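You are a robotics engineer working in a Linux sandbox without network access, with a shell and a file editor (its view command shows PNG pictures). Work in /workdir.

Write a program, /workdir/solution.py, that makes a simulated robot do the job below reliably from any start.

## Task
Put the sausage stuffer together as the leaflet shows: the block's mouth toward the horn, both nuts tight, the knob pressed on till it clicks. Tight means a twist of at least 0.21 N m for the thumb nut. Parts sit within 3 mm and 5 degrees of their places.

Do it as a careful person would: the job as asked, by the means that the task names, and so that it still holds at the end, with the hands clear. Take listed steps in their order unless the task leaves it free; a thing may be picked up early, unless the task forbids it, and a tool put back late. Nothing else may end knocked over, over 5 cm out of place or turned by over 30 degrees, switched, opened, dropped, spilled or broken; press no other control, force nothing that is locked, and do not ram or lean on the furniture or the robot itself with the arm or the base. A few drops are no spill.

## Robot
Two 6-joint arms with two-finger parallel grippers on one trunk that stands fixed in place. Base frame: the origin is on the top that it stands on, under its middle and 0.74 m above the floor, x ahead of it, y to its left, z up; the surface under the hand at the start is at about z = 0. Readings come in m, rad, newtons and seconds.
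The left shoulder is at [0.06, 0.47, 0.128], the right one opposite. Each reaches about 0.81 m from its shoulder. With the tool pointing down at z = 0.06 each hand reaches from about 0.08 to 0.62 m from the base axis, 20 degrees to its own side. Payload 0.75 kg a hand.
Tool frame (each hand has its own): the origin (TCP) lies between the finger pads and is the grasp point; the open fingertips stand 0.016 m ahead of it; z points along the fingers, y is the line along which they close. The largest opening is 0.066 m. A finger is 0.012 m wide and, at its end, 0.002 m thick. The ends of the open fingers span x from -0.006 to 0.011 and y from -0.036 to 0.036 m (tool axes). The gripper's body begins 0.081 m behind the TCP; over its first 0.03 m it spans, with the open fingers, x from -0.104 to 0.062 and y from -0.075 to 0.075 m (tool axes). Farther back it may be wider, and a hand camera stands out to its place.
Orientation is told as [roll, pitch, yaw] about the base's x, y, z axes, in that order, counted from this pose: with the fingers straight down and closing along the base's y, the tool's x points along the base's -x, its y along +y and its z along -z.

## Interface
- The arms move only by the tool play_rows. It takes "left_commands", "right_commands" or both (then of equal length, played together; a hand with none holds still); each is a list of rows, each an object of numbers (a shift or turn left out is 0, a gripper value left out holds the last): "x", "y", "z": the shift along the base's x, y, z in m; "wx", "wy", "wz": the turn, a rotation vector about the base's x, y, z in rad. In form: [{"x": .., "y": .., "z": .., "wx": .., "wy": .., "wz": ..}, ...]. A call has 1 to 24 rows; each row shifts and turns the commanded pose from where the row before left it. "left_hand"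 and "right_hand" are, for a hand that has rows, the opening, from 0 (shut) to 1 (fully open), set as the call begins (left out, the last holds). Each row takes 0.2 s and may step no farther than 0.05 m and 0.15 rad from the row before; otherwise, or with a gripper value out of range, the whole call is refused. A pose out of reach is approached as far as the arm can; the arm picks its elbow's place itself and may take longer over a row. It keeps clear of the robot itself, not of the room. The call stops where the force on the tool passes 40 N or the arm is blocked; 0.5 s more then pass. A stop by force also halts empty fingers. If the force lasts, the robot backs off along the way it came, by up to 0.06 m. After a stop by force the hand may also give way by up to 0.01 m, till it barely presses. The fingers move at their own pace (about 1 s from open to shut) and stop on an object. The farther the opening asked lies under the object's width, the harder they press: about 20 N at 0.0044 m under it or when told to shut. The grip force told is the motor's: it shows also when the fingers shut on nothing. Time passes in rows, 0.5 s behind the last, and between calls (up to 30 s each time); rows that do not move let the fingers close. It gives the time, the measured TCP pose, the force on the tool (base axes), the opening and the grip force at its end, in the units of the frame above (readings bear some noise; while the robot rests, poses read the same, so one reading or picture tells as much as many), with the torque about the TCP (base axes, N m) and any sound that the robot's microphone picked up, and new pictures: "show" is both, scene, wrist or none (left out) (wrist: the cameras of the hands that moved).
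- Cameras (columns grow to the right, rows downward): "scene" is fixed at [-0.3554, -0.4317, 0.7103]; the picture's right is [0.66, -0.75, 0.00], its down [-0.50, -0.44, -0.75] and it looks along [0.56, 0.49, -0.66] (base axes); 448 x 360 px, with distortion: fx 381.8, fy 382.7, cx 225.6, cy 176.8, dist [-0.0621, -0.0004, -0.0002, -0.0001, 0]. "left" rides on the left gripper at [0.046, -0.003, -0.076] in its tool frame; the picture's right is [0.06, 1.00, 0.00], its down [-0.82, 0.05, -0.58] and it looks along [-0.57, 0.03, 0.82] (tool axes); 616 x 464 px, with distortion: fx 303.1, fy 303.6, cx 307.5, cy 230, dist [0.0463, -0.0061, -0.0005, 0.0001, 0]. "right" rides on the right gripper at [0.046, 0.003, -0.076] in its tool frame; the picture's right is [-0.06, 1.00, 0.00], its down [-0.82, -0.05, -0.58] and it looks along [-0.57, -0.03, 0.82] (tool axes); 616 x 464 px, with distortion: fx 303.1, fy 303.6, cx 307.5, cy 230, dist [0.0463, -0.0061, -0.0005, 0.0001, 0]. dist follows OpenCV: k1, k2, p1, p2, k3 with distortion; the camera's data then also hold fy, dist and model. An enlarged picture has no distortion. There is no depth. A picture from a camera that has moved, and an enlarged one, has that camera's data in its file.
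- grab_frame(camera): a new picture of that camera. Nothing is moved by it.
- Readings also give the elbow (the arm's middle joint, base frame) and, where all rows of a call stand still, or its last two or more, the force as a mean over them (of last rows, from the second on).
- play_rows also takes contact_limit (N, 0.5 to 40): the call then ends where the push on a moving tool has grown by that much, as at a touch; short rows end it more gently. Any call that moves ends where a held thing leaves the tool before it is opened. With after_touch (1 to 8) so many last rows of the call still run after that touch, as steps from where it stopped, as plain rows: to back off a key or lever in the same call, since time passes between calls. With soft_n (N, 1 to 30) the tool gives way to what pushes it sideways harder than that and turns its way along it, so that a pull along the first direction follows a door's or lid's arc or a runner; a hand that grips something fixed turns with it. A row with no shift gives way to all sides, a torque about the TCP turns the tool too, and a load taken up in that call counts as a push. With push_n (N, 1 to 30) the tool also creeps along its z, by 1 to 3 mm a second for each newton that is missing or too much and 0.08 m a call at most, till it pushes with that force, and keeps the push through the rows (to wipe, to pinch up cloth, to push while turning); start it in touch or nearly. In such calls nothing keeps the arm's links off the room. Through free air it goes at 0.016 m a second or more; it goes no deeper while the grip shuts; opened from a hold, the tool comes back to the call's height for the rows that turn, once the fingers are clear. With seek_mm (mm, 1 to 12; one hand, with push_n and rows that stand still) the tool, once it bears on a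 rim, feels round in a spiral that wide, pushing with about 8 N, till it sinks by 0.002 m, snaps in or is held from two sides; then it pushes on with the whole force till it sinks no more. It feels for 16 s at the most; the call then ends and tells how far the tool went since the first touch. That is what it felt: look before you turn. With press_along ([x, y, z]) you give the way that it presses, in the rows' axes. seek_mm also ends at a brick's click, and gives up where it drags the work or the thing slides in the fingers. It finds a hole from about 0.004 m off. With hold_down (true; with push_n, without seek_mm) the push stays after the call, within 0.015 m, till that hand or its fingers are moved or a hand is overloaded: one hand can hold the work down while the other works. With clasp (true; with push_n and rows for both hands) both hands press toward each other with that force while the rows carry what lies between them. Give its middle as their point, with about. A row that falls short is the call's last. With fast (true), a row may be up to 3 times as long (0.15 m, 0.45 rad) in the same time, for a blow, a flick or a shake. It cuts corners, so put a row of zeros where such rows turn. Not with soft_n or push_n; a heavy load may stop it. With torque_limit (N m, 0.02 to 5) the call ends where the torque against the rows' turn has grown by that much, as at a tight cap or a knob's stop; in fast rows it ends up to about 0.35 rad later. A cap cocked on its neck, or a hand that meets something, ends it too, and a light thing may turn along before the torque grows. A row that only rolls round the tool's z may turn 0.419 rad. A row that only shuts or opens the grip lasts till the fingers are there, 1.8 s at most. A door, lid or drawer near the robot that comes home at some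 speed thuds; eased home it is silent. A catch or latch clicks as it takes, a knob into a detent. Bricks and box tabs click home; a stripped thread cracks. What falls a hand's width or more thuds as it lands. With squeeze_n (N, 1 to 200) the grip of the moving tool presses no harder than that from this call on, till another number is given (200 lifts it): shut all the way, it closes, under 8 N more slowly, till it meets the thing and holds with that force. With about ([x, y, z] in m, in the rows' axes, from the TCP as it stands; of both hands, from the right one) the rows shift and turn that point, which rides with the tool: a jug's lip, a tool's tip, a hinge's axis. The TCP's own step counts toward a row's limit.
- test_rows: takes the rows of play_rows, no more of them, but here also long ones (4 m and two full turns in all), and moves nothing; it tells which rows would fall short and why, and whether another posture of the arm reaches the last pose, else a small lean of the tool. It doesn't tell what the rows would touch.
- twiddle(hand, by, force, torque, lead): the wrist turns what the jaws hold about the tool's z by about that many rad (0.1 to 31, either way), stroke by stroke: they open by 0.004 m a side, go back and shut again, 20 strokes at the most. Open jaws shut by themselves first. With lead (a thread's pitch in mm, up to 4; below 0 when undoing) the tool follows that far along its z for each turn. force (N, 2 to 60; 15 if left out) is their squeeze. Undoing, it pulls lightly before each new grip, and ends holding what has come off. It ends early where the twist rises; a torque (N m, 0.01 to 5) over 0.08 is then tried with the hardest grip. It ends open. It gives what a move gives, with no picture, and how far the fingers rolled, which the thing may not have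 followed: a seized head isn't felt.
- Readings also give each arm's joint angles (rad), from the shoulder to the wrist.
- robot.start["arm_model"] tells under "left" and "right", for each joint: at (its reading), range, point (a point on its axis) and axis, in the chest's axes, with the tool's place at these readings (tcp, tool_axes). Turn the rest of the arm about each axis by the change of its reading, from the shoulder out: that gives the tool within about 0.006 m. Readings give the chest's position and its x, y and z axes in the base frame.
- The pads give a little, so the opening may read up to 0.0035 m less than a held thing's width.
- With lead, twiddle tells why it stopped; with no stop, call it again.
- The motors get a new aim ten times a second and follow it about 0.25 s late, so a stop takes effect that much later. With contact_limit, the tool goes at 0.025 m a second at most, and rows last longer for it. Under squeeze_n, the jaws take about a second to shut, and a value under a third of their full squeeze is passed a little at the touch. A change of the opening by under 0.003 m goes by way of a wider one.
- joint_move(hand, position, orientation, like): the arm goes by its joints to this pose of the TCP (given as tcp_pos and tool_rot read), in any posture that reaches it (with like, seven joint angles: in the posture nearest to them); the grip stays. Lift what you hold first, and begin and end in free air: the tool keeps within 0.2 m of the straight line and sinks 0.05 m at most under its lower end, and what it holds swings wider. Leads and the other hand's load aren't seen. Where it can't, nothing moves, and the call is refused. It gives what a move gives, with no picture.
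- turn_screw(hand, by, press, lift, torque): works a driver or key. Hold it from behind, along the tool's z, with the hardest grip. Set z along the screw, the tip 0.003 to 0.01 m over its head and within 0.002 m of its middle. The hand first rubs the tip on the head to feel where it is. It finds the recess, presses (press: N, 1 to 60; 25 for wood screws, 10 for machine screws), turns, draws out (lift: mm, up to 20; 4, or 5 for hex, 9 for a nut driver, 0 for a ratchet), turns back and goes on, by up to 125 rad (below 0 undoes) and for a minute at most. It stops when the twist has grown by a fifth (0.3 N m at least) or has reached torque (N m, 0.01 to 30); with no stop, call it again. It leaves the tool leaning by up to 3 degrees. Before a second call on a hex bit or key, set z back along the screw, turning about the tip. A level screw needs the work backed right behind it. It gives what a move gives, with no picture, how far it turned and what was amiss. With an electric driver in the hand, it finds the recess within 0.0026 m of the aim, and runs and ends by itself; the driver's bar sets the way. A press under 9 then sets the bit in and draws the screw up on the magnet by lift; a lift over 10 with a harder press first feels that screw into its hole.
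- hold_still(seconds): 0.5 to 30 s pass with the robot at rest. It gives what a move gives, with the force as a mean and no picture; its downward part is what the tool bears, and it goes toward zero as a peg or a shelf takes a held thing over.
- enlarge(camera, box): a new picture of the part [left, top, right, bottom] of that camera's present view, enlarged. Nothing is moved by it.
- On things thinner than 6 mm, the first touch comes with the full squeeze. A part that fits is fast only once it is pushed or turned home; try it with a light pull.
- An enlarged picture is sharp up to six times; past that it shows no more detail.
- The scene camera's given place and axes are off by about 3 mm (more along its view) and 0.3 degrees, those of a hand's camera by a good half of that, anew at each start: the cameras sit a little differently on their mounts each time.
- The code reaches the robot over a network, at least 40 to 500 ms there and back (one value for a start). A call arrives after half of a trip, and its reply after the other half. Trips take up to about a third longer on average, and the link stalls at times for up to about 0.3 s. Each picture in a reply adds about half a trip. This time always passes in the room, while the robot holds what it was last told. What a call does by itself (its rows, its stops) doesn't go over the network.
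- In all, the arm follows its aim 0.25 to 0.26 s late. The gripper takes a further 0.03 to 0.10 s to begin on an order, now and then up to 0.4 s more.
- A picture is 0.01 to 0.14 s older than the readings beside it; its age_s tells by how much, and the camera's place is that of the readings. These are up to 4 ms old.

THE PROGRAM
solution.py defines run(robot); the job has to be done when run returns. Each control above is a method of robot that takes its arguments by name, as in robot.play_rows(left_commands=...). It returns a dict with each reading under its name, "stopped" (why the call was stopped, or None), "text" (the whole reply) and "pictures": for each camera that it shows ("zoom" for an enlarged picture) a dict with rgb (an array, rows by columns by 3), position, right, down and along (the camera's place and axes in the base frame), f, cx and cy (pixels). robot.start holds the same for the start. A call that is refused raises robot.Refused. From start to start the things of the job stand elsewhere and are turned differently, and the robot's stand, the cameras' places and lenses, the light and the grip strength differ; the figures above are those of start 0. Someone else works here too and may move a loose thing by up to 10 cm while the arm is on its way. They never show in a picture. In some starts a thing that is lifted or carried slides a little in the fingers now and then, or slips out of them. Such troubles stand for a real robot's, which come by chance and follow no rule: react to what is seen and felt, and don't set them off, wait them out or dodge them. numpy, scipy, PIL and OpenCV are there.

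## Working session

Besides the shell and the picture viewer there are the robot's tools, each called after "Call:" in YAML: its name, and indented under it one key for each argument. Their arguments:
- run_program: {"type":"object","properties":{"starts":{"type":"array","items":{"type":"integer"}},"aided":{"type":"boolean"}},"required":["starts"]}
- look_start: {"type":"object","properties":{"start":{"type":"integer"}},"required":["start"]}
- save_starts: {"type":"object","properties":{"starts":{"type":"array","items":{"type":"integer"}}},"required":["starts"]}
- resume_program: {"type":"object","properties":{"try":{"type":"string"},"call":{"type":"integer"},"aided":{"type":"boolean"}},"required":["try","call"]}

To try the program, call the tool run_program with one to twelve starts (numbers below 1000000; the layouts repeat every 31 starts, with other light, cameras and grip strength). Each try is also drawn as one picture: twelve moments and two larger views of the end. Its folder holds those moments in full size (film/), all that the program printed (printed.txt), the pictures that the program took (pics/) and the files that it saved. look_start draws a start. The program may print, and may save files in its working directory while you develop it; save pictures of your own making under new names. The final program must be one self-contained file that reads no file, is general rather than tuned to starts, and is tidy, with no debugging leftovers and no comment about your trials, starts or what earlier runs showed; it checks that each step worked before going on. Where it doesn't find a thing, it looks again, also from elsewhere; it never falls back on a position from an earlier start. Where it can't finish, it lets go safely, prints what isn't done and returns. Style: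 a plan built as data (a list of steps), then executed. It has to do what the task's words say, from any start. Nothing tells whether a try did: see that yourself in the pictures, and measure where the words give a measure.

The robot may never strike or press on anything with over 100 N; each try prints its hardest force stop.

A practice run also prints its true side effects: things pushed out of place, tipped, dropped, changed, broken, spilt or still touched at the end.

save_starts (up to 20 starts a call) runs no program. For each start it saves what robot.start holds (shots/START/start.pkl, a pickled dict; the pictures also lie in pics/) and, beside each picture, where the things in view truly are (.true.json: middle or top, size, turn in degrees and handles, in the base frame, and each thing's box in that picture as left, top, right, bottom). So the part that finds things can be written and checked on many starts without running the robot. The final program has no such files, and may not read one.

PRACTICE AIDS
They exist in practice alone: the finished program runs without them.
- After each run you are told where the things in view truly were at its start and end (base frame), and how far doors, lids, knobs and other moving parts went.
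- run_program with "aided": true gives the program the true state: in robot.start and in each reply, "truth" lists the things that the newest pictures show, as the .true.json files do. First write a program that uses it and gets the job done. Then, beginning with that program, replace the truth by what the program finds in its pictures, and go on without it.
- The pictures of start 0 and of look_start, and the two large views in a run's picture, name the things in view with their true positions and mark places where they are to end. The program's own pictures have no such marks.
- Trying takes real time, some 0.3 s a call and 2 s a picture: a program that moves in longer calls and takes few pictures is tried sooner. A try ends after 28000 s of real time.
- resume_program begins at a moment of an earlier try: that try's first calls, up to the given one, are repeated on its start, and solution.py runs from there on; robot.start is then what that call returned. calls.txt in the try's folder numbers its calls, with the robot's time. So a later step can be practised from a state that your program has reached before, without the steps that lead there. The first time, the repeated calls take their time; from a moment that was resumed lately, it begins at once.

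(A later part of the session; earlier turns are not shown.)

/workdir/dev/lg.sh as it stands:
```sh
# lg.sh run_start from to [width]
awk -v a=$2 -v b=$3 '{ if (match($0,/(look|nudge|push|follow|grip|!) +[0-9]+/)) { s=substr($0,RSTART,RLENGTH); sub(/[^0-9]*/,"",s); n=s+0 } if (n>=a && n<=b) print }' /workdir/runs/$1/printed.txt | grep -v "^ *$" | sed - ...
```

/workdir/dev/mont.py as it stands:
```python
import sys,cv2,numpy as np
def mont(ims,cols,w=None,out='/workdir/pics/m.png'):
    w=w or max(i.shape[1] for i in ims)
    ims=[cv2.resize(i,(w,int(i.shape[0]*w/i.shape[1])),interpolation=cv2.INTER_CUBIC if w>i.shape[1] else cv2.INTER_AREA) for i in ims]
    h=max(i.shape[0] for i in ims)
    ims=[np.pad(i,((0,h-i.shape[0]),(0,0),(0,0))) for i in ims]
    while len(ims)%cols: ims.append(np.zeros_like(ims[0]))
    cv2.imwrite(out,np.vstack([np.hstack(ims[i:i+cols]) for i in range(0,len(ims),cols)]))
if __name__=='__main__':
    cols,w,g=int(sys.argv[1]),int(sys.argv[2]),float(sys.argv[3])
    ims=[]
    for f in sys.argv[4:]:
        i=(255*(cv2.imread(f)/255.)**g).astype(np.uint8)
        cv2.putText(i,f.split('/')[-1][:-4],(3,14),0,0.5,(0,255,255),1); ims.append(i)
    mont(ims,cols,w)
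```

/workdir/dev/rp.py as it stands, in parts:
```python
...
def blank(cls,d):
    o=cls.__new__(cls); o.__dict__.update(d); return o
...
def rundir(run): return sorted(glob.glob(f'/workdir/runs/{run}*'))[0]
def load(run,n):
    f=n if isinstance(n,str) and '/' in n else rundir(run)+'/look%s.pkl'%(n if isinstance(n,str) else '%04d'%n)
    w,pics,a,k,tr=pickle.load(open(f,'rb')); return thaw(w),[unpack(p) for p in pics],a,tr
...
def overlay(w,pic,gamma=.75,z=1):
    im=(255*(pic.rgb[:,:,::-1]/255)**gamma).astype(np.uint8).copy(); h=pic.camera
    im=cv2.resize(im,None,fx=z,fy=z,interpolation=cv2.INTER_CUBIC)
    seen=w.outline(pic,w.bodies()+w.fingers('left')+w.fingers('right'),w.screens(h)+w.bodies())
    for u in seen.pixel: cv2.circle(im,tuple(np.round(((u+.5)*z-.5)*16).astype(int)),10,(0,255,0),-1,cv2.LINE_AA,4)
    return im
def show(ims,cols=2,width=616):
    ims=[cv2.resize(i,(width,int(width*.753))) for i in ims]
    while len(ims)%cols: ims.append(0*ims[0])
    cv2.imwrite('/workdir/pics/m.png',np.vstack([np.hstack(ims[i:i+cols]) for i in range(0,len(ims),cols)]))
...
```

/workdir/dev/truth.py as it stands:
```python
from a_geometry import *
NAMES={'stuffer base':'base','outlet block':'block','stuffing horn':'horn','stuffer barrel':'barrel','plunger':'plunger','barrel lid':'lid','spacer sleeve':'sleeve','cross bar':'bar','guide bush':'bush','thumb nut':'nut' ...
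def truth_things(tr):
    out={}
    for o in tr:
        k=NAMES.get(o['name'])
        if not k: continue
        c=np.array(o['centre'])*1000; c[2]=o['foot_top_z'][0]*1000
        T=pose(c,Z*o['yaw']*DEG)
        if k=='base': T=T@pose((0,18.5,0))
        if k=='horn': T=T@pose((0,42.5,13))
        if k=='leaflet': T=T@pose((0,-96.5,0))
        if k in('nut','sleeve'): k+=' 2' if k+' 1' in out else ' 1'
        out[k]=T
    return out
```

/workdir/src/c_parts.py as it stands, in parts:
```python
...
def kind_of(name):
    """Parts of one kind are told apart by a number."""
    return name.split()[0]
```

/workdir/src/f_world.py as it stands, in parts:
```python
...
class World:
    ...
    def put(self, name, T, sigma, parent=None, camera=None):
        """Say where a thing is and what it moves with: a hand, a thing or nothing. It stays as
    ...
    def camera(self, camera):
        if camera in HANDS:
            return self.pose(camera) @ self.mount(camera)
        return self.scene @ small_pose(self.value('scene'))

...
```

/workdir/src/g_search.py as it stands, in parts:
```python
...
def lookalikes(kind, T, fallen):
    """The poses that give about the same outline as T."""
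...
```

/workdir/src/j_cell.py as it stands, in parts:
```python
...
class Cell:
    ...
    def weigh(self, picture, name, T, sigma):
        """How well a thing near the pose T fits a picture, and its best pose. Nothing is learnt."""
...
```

```bash
cd /workdir && cat > dev/idf.py <<'EOF'
# replay the identify pictures of a kind in a run: python3 dev/idf.py RUN KIND
from rp import *
run,kind=sys.argv[1:3]
lo,hi=(map(int,sys.argv[3:5]) if len(sys.argv)>3 else (0,99999))
ims=[]
for f in sorted(glob.glob(rundir(run)+'/look*s.pkl')):
    n=int(f[-9:-5])
    if not lo<=n<=hi: continue
    w,pics,a,tr=load('',f)
    if a[-1] is not None and isinstance(a[-1],str) and a[-1]=='weigh' and kind_of(a[0])==kind:
        name,T,sigma=a[:3]; fallen=sigma[2]>1
        c=blank(Cell,dict(world=w)); res=[c.weigh(pics[0],name,G,sigma) for G in lookalikes(kind,T,fallen)]
        res.sort(key=lambda r:-(r[0].share-.3)*r[0].size)
        print(n,'fallen',fallen,pics[0].camera, 'cam',w.camera(pics[0].camera)[:3,3])
        for fit,G in res[:5]: print('    %.2f %4.0f  new %4.0f old %4.0f'%(fit.share,fit.size,2*(fit.share-.3)*fit.size,(2*fit.share-1)*fit.size),'y',G[:3,1],'z',G[:3,2],G[:3,3])
        w.put(name,res[0][1],np.zeros(6),camera=pics[0].camera); ims.append(overlay(w,pics[0]))
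show(ims[-6:],3,500)
EOF
cd dev && python3 idf.py 025_start13 block 0 140
```

```text
27 fallen False left cam [178.9 153.8 343.3]
    0.84  225  new  243 old  153 y [0.0 1.0 0.0] z [-0.0 -0.0 1.0] [75.8 203.8 9.9]
    0.81  189  new  192 old  116 y [-0.0 -1.0 -0.0] z [-0.0 -0.0 1.0] [75.7 203.9 9.8]
    0.81  189  new  192 old  116 y [1.0 -0.0 0.0] z [-0.0 -0.0 1.0] [75.7 203.8 9.8]
    0.67  226  new  170 old   79 y [-1.0 0.0 -0.0] z [-0.0 -0.0 1.0] [75.8 203.8 9.8]
78 fallen True left cam [135.7 -13.6 356.4]
    0.75  208  new  185 old  102 y [-0.8 -0.6 -0.0] z [0.1 -0.1 1.0] [75.4 46.7 -2.8]
    0.76  180  new  164 old   92 y [0.6 -0.8 -0.0] z [-0.0 -0.0 1.0] [78.2 42.7 -1.5]
    0.63  211  new  141 old   57 y [-0.6 0.8 0.0] z [0.0 -0.0 1.0] [77.3 41.6 -0.6]
    0.77  150  new  140 old   80 y [-0.8 -0.6 -0.0] z [-0.6 0.8 -0.1] [88.0 27.6 27.7]
    0.68  171  new  129 old   60 y [0.8 0.6 0.0] z [0.1 -0.1 1.0] [76.0 46.2 2.3]
80 fallen True left cam [69.1 221.6 309.1]
    1.00  200  new  279 old  199 y [-0.6 0.8 0.0] z [-0.0 -0.0 1.0] [78.8 42.1 0.1]
    1.00  199  new  278 old  199 y [0.8 0.6 0.0] z [-0.0 -0.0 1.0] [78.8 42.2 0.3]
    0.83  239  new  255 old  160 y [0.6 -0.8 0.0] z [-0.0 0.0 1.0] [78.8 42.0 0.0]
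    0.83  236  new  252 old  157 y [-0.8 -0.6 -0.0] z [-0.0 -0.0 1.0] [78.8 41.6 -0.8]
    0.98  160  new  217 old  153 y [0.8 0.6 0.0] z [-0.0 0.0 -1.0] [78.8 41.6 33.8]
112 fallen True left cam [135.3 -1.5 356.0]
    0.87  207  new  235 old  152 y [-1.0 0.1 0.1] z [0.1 -0.0 1.0] [92.0 30.1 -2.7]
    0.83  208  new  219 old  136 y [0.1 1.0 0.0] z [0.1 -0.0 1.0] [92.0 30.1 -1.6]
    0.84  174  new  186 old  117 y [-0.1 -1.0 -0.0] z [0.1 -0.0 1.0] [92.0 30.1 -2.7]
    0.82  174  new  180 old  110 y [1.0 -0.1 -0.1] z [0.1 -0.0 1.0] [92.0 30.0 -1.0]
    0.66  154  new  111 old   49 y [-0.2 0.0 1.0] z [1.0 -0.1 0.2] [78.5 31.1 23.9]
114 fallen True left cam [79.7 202.6 309.0]
    0.88  234  new  273 old  179 y [1.0 -0.1 0.0] z [-0.0 -0.0 1.0] [94.2 29.0 -0.6]
    0.96  199  new  264 old  184 y [-1.0 0.1 -0.0] z [-0.0 -0.0 1.0] [94.2 29.0 -0.4]
    0.96  199  new  263 old  183 y [0.1 1.0 0.0] z [-0.0 -0.0 1.0] [94.2 29.1 -0.3]
    0.80  241  new  242 old  146 y [-0.1 -1.0 -0.0] z [-0.0 -0.0 1.0] [94.2 29.3 0.1]
    0.88  194  new  223 old  146 y [1.0 -0.1 0.0] z [0.0 0.0 -1.0] [93.6 29.4 34.9]
```

View /workdir/pics/m.png

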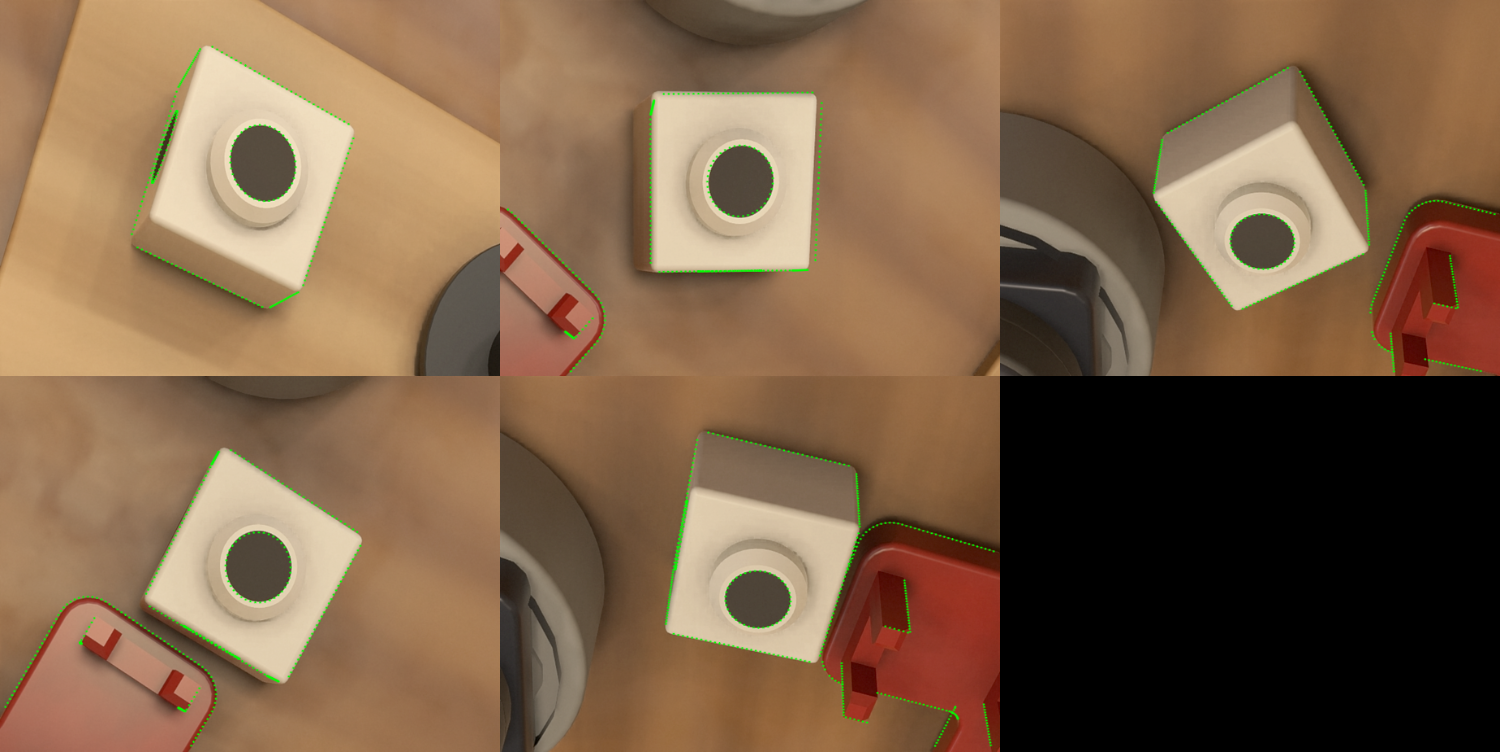

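```bash
cd /workdir/dev && python3 idf.py 025_start2 block 0 140; cp ../pics/m.png ../pics/m1.png; python3 idf.py 025_start12 horn 0 220; cp ../pics/m.png ../pics/m2.png; rm ../pics/m.png; python3 -c "
import cv2,numpy as np
cv2.imwrite('/workdir/pics/m.png',np.vstack([cv2.imread('/workdir/pics/m%d.png'%i) for i in (1,2)]))"
```

```text
28 fallen False left cam [144.2 148.0 341.4]
    0.90  220  new  265 old  176 y [0.0 1.0 0.0] z [-0.0 -0.0 1.0] [77.2 214.3 9.9]
    0.89  185  new  217 old  143 y [1.0 -0.0 0.0] z [-0.0 -0.0 1.0] [77.1 214.4 9.9]
    0.89  185  new  216 old  142 y [-0.0 -1.0 -0.0] z [-0.0 -0.0 1.0] [77.2 214.3 9.9]
    0.75  219  new  196 old  109 y [-1.0 0.0 -0.0] z [-0.0 -0.0 1.0] [77.2 214.3 9.9]
85 fallen True left cam [-3.5 37.3 332.4]
    0.97  116  new  156 old  109 y [-0.1 0.1 1.0] z [-0.8 -0.6 -0.0] [4.5 271.4 30.7]
    0.91  117  new  144 old   97 y [0.6 -0.8 0.2] z [-0.8 -0.6 -0.0] [4.8 272.0 29.6]
    0.69  161  new  127 old   63 y [-0.6 0.8 -0.2] z [-0.8 -0.6 -0.0] [4.6 272.3 29.0]
    0.64  152  new  105 old   44 y [0.1 -0.1 -1.0] z [-0.8 -0.6 -0.0] [5.0 273.0 28.0]
    0.77  104  new   99 old   57 y [-0.1 0.1 1.0] z [0.8 0.7 0.0] [-21.1 247.5 32.3]
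87 fallen True left cam [41.5 423.4 308.2]
    0.85  183  new  203 old  129 y [0.6 -0.7 0.2] z [-0.8 -0.6 0.0] [5.3 274.7 28.5]
    0.93  149  new  189 old  130 y [-0.6 0.7 -0.2] z [-0.8 -0.6 -0.0] [4.9 273.3 26.6]
    0.92  150  new  187 old  127 y [-0.2 0.2 1.0] z [-0.8 -0.6 -0.0] [4.8 273.1 26.3]
    0.72  193  new  161 old   84 y [0.2 -0.2 -1.0] z [-0.8 -0.6 -0.0] [5.1 273.9 27.3]
    0.63  190  new  125 old   49 y [0.6 -0.7 0.2] z [0.1 -0.2 -1.0] [-12.4 265.1 47.7]
34 fallen False right cam [176.1 -145.9 343.6]
    0.83  215  new  227 old  141 y [0.1 1.0 -0.0] z [0.0 0.0 1.0] [81.6 -173.2 26.7]
    0.38  219  new   36 old  -52 y [-0.1 -1.0 -0.0] z [-0.0 -0.0 1.0] [78.5 -259.2 26.8]
185 fallen True right cam [104.7 -30.0 340.1]
    0.71  217  new  179 old   93 y [0.0 1.0 -0.0] z [0.0 0.0 1.0] [82.3 -128.9 13.7]
    0.35  226  new   22 old  -68 y [-0.0 -1.0 -0.0] z [-0.0 -0.0 1.0] [81.5 -220.1 10.4]
187 fallen True right cam [71.9 -305.1 320.5]
    0.79  226  new  221 old  131 y [0.0 1.0 0.0] z [0.0 -0.0 1.0] [82.1 -124.9 22.4]
    0.41  216  new   46 old  -40 y [-0.0 -1.0 -0.1] z [-0.0 -0.1 1.0] [80.0 -210.3 10.3]
```

View /workdir/pics/m.png

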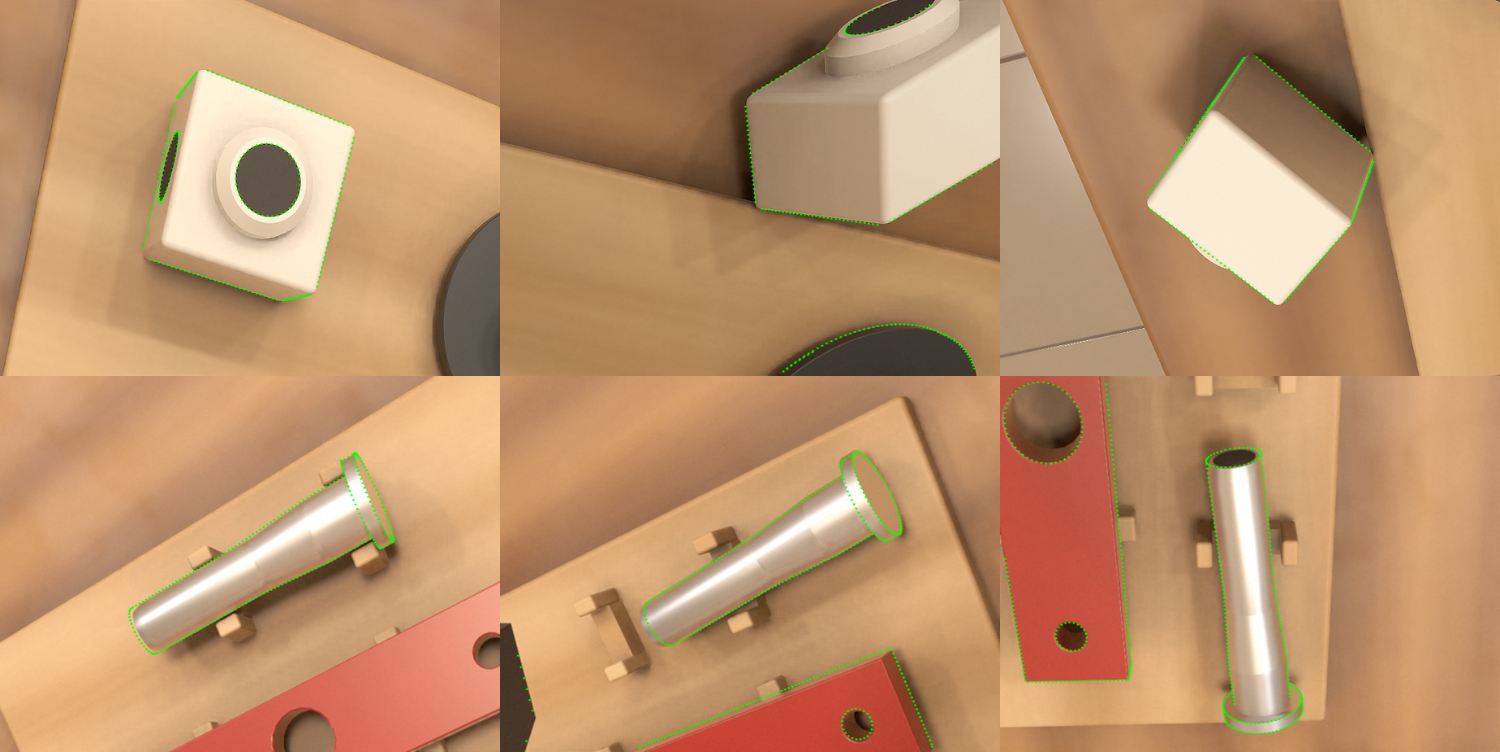

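```bash
cd /workdir && bash dev/lg.sh 025_start12 186 228 200; ls runs/025_start12 | grep -v -E "^(look|ov|cp)" ; ls runs/025_start12/ov02[012]*
```

```text
follow 186 err [0.2 0.5 -0.3 -0.1 -0.1 0.1] w 66.0
look 187 r 
identify True horn [0.0 0.0 1.0 82.0 -124.9 22.5]
look 188 s base 72/107 block 81/25 horn 43/36
route left 2 gap 22.0 to [57.0 139.6 269.5]
follow 189 err [-0.5 0.2 -0.0 0.0 -0.1 -0.3] w 66.0
look 190 l base 80/226 block 98/50 horn 75/61[-0.1 -0.9 1.1 -0.8 0.0 -0.0]
grasp tilt 0 [0.0 -33.0 -1.0] open 36 goal 0  right tries 1
route right 25 gap 22.0 to [81.7 -154.6 72.8]
follow 191 err [-0.2 -0.4 -0.3 0.2 -0.1 -0.1] w 35.9
seek horn 0.84 [0.4 0.5 -1.2 0.9 -0.0 0.3]
look 193 r base 79/89 block 78/10
follow 194 err [-0.3 0.2 -0.5 -0.2 -0.0 0.2] w 35.9
seek horn 0.78 [-0.3 0.1 0.2 0.2 0.0 0.3]
look 195 r base 87/56 block 99/1
grip 196 0 16.1 32.6
follow 197 err [0.0 0.9 0.6 0.0 0.1 0.3] w 16.1
seek horn 0.91 [0.3 -0.2 0.6 2.0 0.0 -0.6]
look 198 r base 81/36 nut 2 43/22 horn 71/96
look 199 s base 87/165
route right 28 gap 13.3 to [131.0 12.4 82.5]
follow 200 err [0.3 -0.1 0.5 -0.0 -0.2 -0.1] w 16.1
seek horn 0.7 [-0.3 -0.4 0.2 -1.2 3.4 0.4]
look 203 rls base 90/135,92/303,92/206 block 99/17,91/121,65/70 horn 90/93,98/85,80/90[0.4 -0.3 -0.4 -0.2 0.5 -0.2]
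nudge 204 z 72.1 err [-0.4 0.7 0.2] F [2.4 16.9 -1.6] w 16.1
nudge 205 z 71.6 err [0.8 0.1 -0.3] F [3.2 16.3 -2.3] w 16.1
nudge 206 z 72.3 err [0.6 0.3 0.4] F [-1.8 -9.7 -2.4] w 16.1
push  207 z 63.9 err [0.8 -0.8 0.5] F [0.2 1.4 4.3] w 16.1
lowered, left 1.0
push  208 z 60.5 err [-0.1 -0.9 -0.3] F [-0.1 -2.2 3.1] w 16.1
lowered, left -0.3
nudge 209 z 59.6 err [-0.5 0.7 -0.2] F [1.0 10.6 0.4] w 16.1
nudge 210 z 59.6 err [0.1 0.3 -0.2] F [-0.3 -0.8 -3.9] w 16.1
push  211 z 51.3 err [-0.0 -0.1 0.4] F [0.1 -0.8 3.2] w 16.1
lowered, left 0.4
push  212 z 43.2 err [0.0 0.2 1.0] F [0.8 0.7 4.3] w 16.1
push  213 z 40.0 err [0.2 0.2 4.2] F [-0.5 2.9 14.1] w 16.1
push  214 z 40.0 err [0.4 0.3 4.2] F [0.5 3.2 13.0] w 16.1
push  215 z 40.1 err [0.4 0.3 7.2] F [0.5 1.8 16.3] w 16.1
lowered, left 4.4
grip 217 29 29.1 0.0
follow 218 err [-0.3 0.5 -0.6 0.2 -0.1 -0.1] w 29.1
seek horn 0.83 [-0.4 0.3 -0.0 0.0 -0.1 0.0]
look 221 rls base 88/168,91/85,89/208 block 99/67,87/54,33/34 horn 81/127,96/38,78/108
placed horn [-0.6 -23.6 34.0]
CHECKPOINT 2 call 221 t 406.1
STEP 2 fit barrel
look 222 s base 67/68 block 62/6 horn 63/18
route right 52 gap 15.1 to [245.3 -122.3 269.8]
follow 223 err [-0.0 0.2 0.1 0.0 0.1 0.0] w 66.0
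look 224 r base 77/197 lid 28/31 block 84/34 horn 22/54
grasp tilt 0 [18.3 31.7 87.0] open 24 goal 0  left tries 0
route left 40 gap 22.0 to [229.2 353.3 147.9]
follow 225 err [0.9 -1.5 -0.2 -0.1 -0.3 0.0] w 23.9
seek barrel 0.88 [-0.5 2.2 -0.1 0.0 0.0 0.0]
look 227 l 
follow 228 err [-0.6 -0.7 -0.5 0.2 0.1 -0.1] w 23.9
seek barrel 0.84 [-0.1 0.1 -0.2 -0.0 0.0 -0.0]
calls.txt
film
film.png
log.pkl
pics
printed.txt
solution.py
runs/025_start12/ov0203l.jpg
runs/025_start12/ov0203r.jpg
runs/025_start12/ov0203s.jpg
runs/025_start12/ov0221l.jpg
runs/025_start12/ov0221r.jpg
runs/025_start12/ov0221s.jpg
runs/025_start12/ov0222s.jpg
runs/025_start12/ov0224r.jpg
runs/025_start12/ov0227l.jpg
runs/025_start12/ov0229l.jpg
```

```bash
cd /workdir && rm pics/m.png; R=runs/025_start12; ls $R/film; python3 dev/mont.py 3 500 1 $R/ov0221l.jpg $R/ov0221r.jpg $R/ov0221s.jpg $R/ov0224r.jpg $(ls $R/film/* | tail -2)
```

```text
00_0s.png
01_97s.png
02_263s.png
03_575s.png
04_788s.png
05_1152s.png
06_1580s.png
07_2079s.png
08_2297s.png
09_2520s.png
10_2743s.png
11_3000s.png
```

View /workdir/pics/m.png

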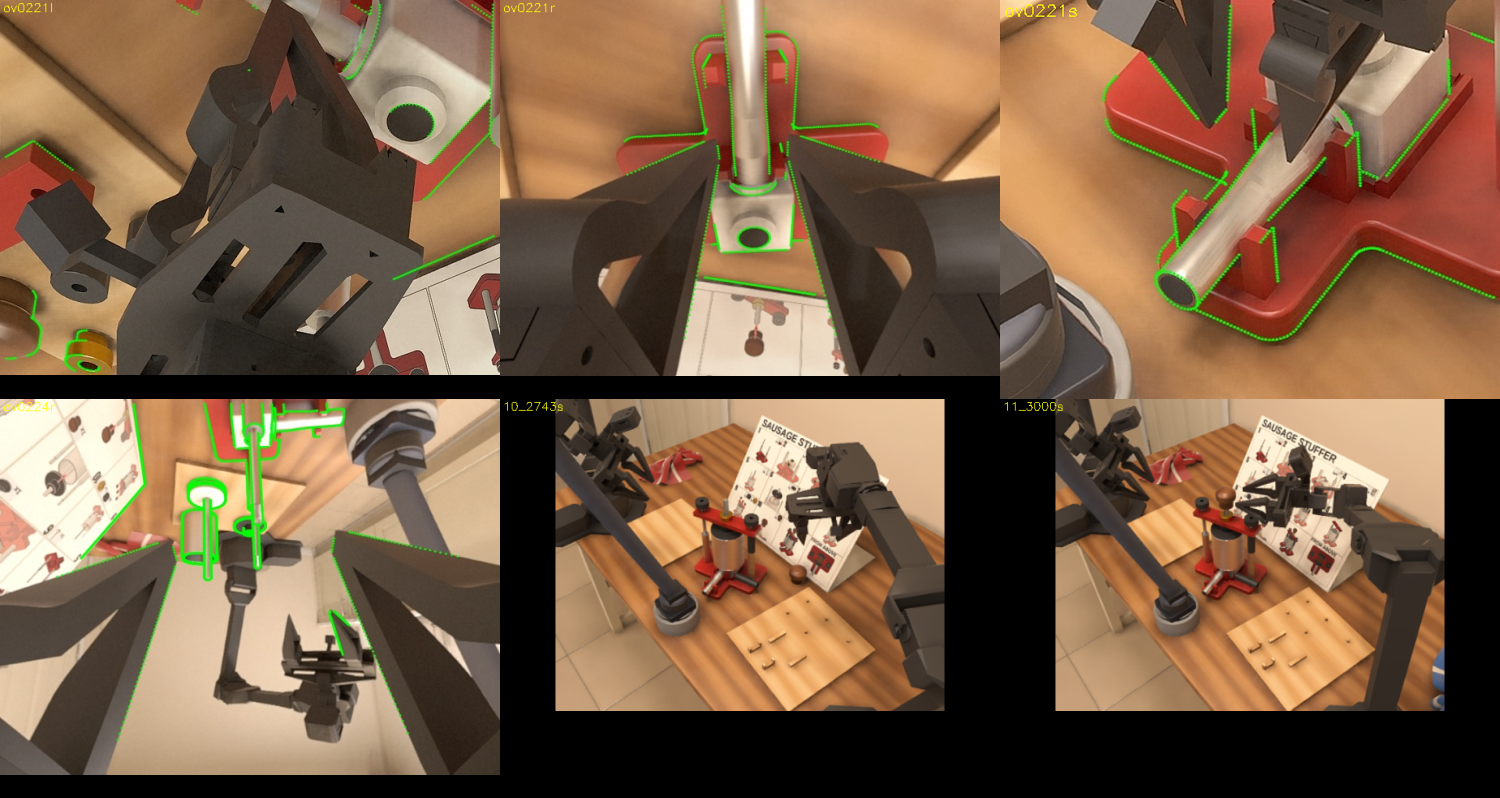

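```bash
cd /workdir && bash dev/lg.sh 025_start2 566 612 170; ls runs/025_start2/ov05[789]* runs/025_start2/ov06[01]*; sed -n 118,203p src/c_parts.py
```

```text
look 566 r base 91/81 barrel 85/19 sleeve 1 99/6 bar 97/46
route right 36 gap 22.0 to [215.4 -248.4 248.2]
follow 568 err [-0.8 1.5 0.2 -0.2 0.1 -0.3] w 66.1
look 569 r bush 81/223[-0.2 -0.3 0.7 0.1 -0.1 -0.0]
identify True bush [0.0 0.0 -1.0 255.2 -185.4 31.5]
look 570 s base 66/66 lid 43/5 block 97/2 horn 47/14 barrel 78/18 plunger 85/9 sleeve 1 92/5 sleeve 2 88/3 bar 81/44
route left 2 gap 22.0 to [38.2 113.3 269.8]
follow 571 err [0.4 0.5 -0.5 0.0 -0.1 0.1] w 65.8
look 572 l base 81/87 lid 49/11 block 73/3 horn 99/3 barrel 86/65 plunger 81/29 sleeve 1 99/13 sleeve 2 99/28 bar 89/98
RELOCATE 130 [0.0 0.0 13.0] open 38.8 goal 14 [-1.0 0.0 0.0 244.7 -293.7 24.9] right tries 1
route right 43 gap 16.1 to [254.6 -222.3 52.4]
follow 573 err [-0.0 0.8 -0.5 -0.1 0.1 -0.0] w 38.8
seek bush 0.72 [-0.5 2.3 -0.7 0.2 -0.2 -0.0]
look 575 r base 9/8 lid 71/7 barrel 97/20 plunger 53/8 bar 80/12
follow 576 err [0.2 0.8 1.1 0.4 0.3 -0.1] w 38.8
seek bush 0.69 [0.8 0.8 0.1 -0.9 1.0 0.0]
look 577 r base 72/3 lid 53/9 barrel 90/21 plunger 0/1 bar 51/10
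nudge 578 z 27.4 err [0.3 0.7 0.6] F [-0.1 -2.0 -5.1] w 38.8
grip 579 0 29.0 25.9
follow 580 err [-0.7 -0.9 -2.1 -0.5 -0.3 0.1] w 29.0
seek bush 0.78 [0.6 1.8 -1.5 -7.3 -0.3 -0.1]
look 581 r base 39/8 nut 2 41/50 bush 70/106
look 582 s base 90/209 lid 83/16 block 86/8 horn 91/46 barrel 92/58 plunger 89/29 sleeve 1 91/15 sleeve 2 98/10 bar 88/138
route right 44 gap 12.5 to [241.6 -293.1 43.4]
follow 584 err [-0.3 -0.3 0.0 -0.0 0.1 -0.1] w 29.0
seek bush 0.58 [1.8 0.9 4.4 0.0 -6.5 -0.9]
look 587 rls base -,99/10,- lid -,94/18,- barrel -,99/9,- sleeve 1 -,97/38,- bar -,95/68,- bush 67/137,82/72,70/102[0.0 -0.4 -0.8 -0.1 -0.2 0.5]
route right 3 gap 13.5 to [240.4 -293.5 48.2]
follow 588 err [-0.6 1.2 -0.9 -0.0 0.1 0.2] w 29.0
follow 589 err [-1.1 1.0 1.5 0.0 0.2 -0.3] w 26.9
grip 591 41.8 42.0 0.0
follow 592 err [0.5 0.3 -0.7 0.1 0.2 0.5] w 42.0
look 593 s base 67/66 lid 44/5 block 98/2 horn 46/14 barrel 78/18 plunger 92/9 sleeve 1 93/5 sleeve 2 91/3 bar 82/43
route right 41 gap -165.9 to [299.7 -270.0 258.7]
follow 595 err [-1.1 0.9 -0.2 0.3 0.0 -0.1] w 66.1
look 596 r 
route right 29 gap 22.0 to [161.6 -345.2 248.2]
follow 598 err [-0.6 1.6 -0.3 -0.1 0.2 0.0] w 66.1
look 599 r 
identify True bush [0.0 0.0 -1.0 208.1 -282.5 28.7]
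route left 2 gap 22.0 to [38.1 113.4 269.8]
follow 600 err [-0.7 -1.4 1.0 -0.3 -0.1 -0.1] w 65.8
look 601 l base 81/84 lid 60/11 block 49/2 horn 99/2 barrel 80/61 plunger 85/29 sleeve 1 99/13 sleeve 2 99/28 bar 89/99 bush 57/35[-0.4 -0.5 1.5 -0.1 0.3 0.0]
RELOCATE 120 [0.0 0.0 13.0] open 38.8 goal 14 [-1.0 0.0 0.0 244.7 -293.7 24.9] right tries 2
route right 50 gap 11.2 to [249.1 -283.6 45.7]
follow 602 err [-0.4 0.8 -0.6 -0.1 -0.3 -0.1] w 38.8
seek bush 0.67 [0.3 -0.3 2.5 -1.8 2.2 0.0]
look 604 r base 57/6
follow 605 err [-0.4 1.1 0.2 0.2 -0.0 0.3] w 38.8
seek bush 0.72 [-0.1 0.1 -0.3 -0.5 -0.1 -0.0]
look 606 r 
nudge 607 z 27.4 err [0.0 0.6 0.3] F [8.7 5.0 -5.9] w 38.8
grip 608 0 28.0 25.9
follow 609 err [0.7 0.1 -1.0 -0.2 -0.1 -0.0] w 28.0
seek bush 0.78 [0.3 0.0 -0.3 0.6 -0.9 0.0]
look 610 r bush 82/96
look 611 s base 91/209 lid 81/16 block 85/8 horn 91/45 barrel 89/58 plunger 88/29 sleeve 1 90/15 sleeve 2 98/10 bar 88/138
route right 54 gap 4.0 to [239.7 -293.7 43.5]
runs/025_start2/ov0570s.jpg
runs/025_start2/ov0572l.jpg
runs/025_start2/ov0575r.jpg
runs/025_start2/ov0577r.jpg
runs/025_start2/ov0581r.jpg
runs/025_start2/ov0582s.jpg
runs/025_start2/ov0587l.jpg
runs/025_start2/ov0587r.jpg
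runs/025_start2/ov0587s.jpg
runs/025_start2/ov0593s.jpg
runs/025_start2/ov0596r.jpg
runs/025_start2/ov0599r.jpg
runs/025_start2/ov0601l.jpg
runs/025_start2/ov0604r.jpg
runs/025_start2/ov0606r.jpg
runs/025_start2/ov0610r.jpg
runs/025_start2/ov0611s.jpg
runs/025_start2/ov0616l.jpg
runs/025_start2/ov0616r.jpg
runs/025_start2/ov0616s.jpg
    shape = Shape()
    shape.drum(14.9, 11, 21.9, ANY, crease=True)
    shape.drum(9.9, .5, 11, ANY, crease=True)
    shape.hole(6.6, 21.9, ANY)
    shape.hole(6.6, .5, ANY, up=-1)
    return shape


def nut_shape():
    shape = Shape()
    shape.drum(15.7, 5, 17.7, DARK)
    shape.drum(8, .3, 5, ANY, crease=True)
    shape.hole(4.5, 17.7)
    shape.hole(4.5, .3, up=-1)
    return shape


def knob_shape():
    shape = Shape()
    shape.flanks(AXIS, (16, 1), (16, 17), ANY)
    shape.flanks(AXIS, (21.85, 22.5), (21.85, 32), ANY)
    shape.ring(AXIS, 16, .5, (0, -1), (1, 0), ANY)
    shape.ring(AXIS, 21.85, 22.5, (.7, -1), (1, 0), ANY)
    shape.ring(AXIS, 17.85, 32, (.8, 1), (1, 0), ANY, rounding=4)
    shape.ring(AXIS, 12, 41.3, (0, 1), (1, 1), ANY)
    shape.hole(6.5, .5, ANY, up=-1)
    shape.bodies += [Cylinder(AXIS, 16, .5, 38), Cylinder(AXIS, 21.6, 22.5, 32), Cylinder(AXIS, 12, 38, 41.3)]
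    return shape


def leaflet_shape():
    sheet, slope = Shape(), turned(X, -30 * DEG)
    sheet.brick((-210, 210), (0, 2), (0, 305), WHITE)
    shape = Shape(2 * np.pi)
    shape.include(sheet, slope)
    shape.bodies.append(Hull([*apply(slope, sheet.bodies[0].corners), (-210, 300, 0), (210, 300, 0)]))
    return shape


def trunk_shape():
    shape = Shape()
    shape.bodies = [Cylinder(AXIS, 46, 0, 45), Cylinder(AXIS, 38, 45, 85),
                    Hull([(x + 24 * np.cos(angle), 24 * np.sin(angle), z)
                          for x, z in ((3, 60), (-170, 620)) for angle in np.arange(8) * 45 * DEG])]
    shape.bodies += [Cylinder((60, y), radius, 0, top)
                     for y in (-470, 470) for radius, top in ((112, 15), (64, 125), (50, 150))]
    return shape


def finger_shape(side):
    """One finger in tool axes, with the inner face of its tip at y = 0."""
    shape, flip = Shape(), np.array([1, side, 1])
    shape.line(flip * (-2, .17, 14), flip * (-23.13, 5.95, -45), -side * Y, -X, DARK)
    shape.line(flip * (-1, -.13, 16), flip * (6, -.13, 16), -side * Y, Z, DARK)
    shape.line(flip * (8.73, 4.3, 14), flip * (16.36, 18.19, -22), unit(X + .25 * Z), side * Y, DARK)
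    sections = (((-2, 8), (0, 3), 16), ((-14, 17), (3.7, 18), -22), ((-23, 24), (5.5, 24), -46),
                ((-23, 24), (5.5, 25), -70))
    shape.bodies = [Hull([flip * (x, y, z) for xs, ys, z in sections for x in xs for y in ys]),
                    Hull([flip * (21 + 9.5 * np.cos(angle), y, 9.5 * np.sin(angle) - 40)
                          for y in (5, 24) for angle in np.arange(8) * 45 * DEG])]
    return shape


def palm_shape():
    """Rail, motor, wrist, bracket and camera of a gripper, in tool axes."""
    shape = Shape(grain=11)
    shape.bodies = [box((-17, 21), (-75, 75), (-98, -68)), box((-31, 35), (-30, 30), (-100, -90)),
                    box((-28, 28), (-22, 22), (-150, -98)), box((-30, 30), (-30, 30), (-225, -150)),
                    box((-104, -58), (-24, 24), (-148, -100)), box((-60, -28), (-15, 15), (-142, -118)),
                    box((20, 62), (-10, 10), (-93, -72))]
    return shape


SHAPES = dict(base=base_shape(), block=block_shape(), horn=horn_shape(), barrel=barrel_shape(),
              plunger=plunger_shape(), lid=lid_shape(), sleeve=sleeve_shape(), bar=bar_shape(),
              bush=bush_shape(), nut=nut_shape(), knob=knob_shape(), leaflet=leaflet_shape())
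TRUNK, PALM = trunk_shape(), palm_shape()
FINGERS = {side: finger_shape(side) for side in (-1, 1)}
LIMB, LIMB_RADIUS, TABLE = Shape(), 32, Shape()
LIMB.bodies.append(Cylinder(AXIS, LIMB_RADIUS, -10, 310))
TABLE.bodies.append(box((-1000, 1000), (-1000, 1000), (-1000, 0)))


def kind_of(name):
    """Parts of one kind are told apart by a number."""
    return name.split()[0]
```

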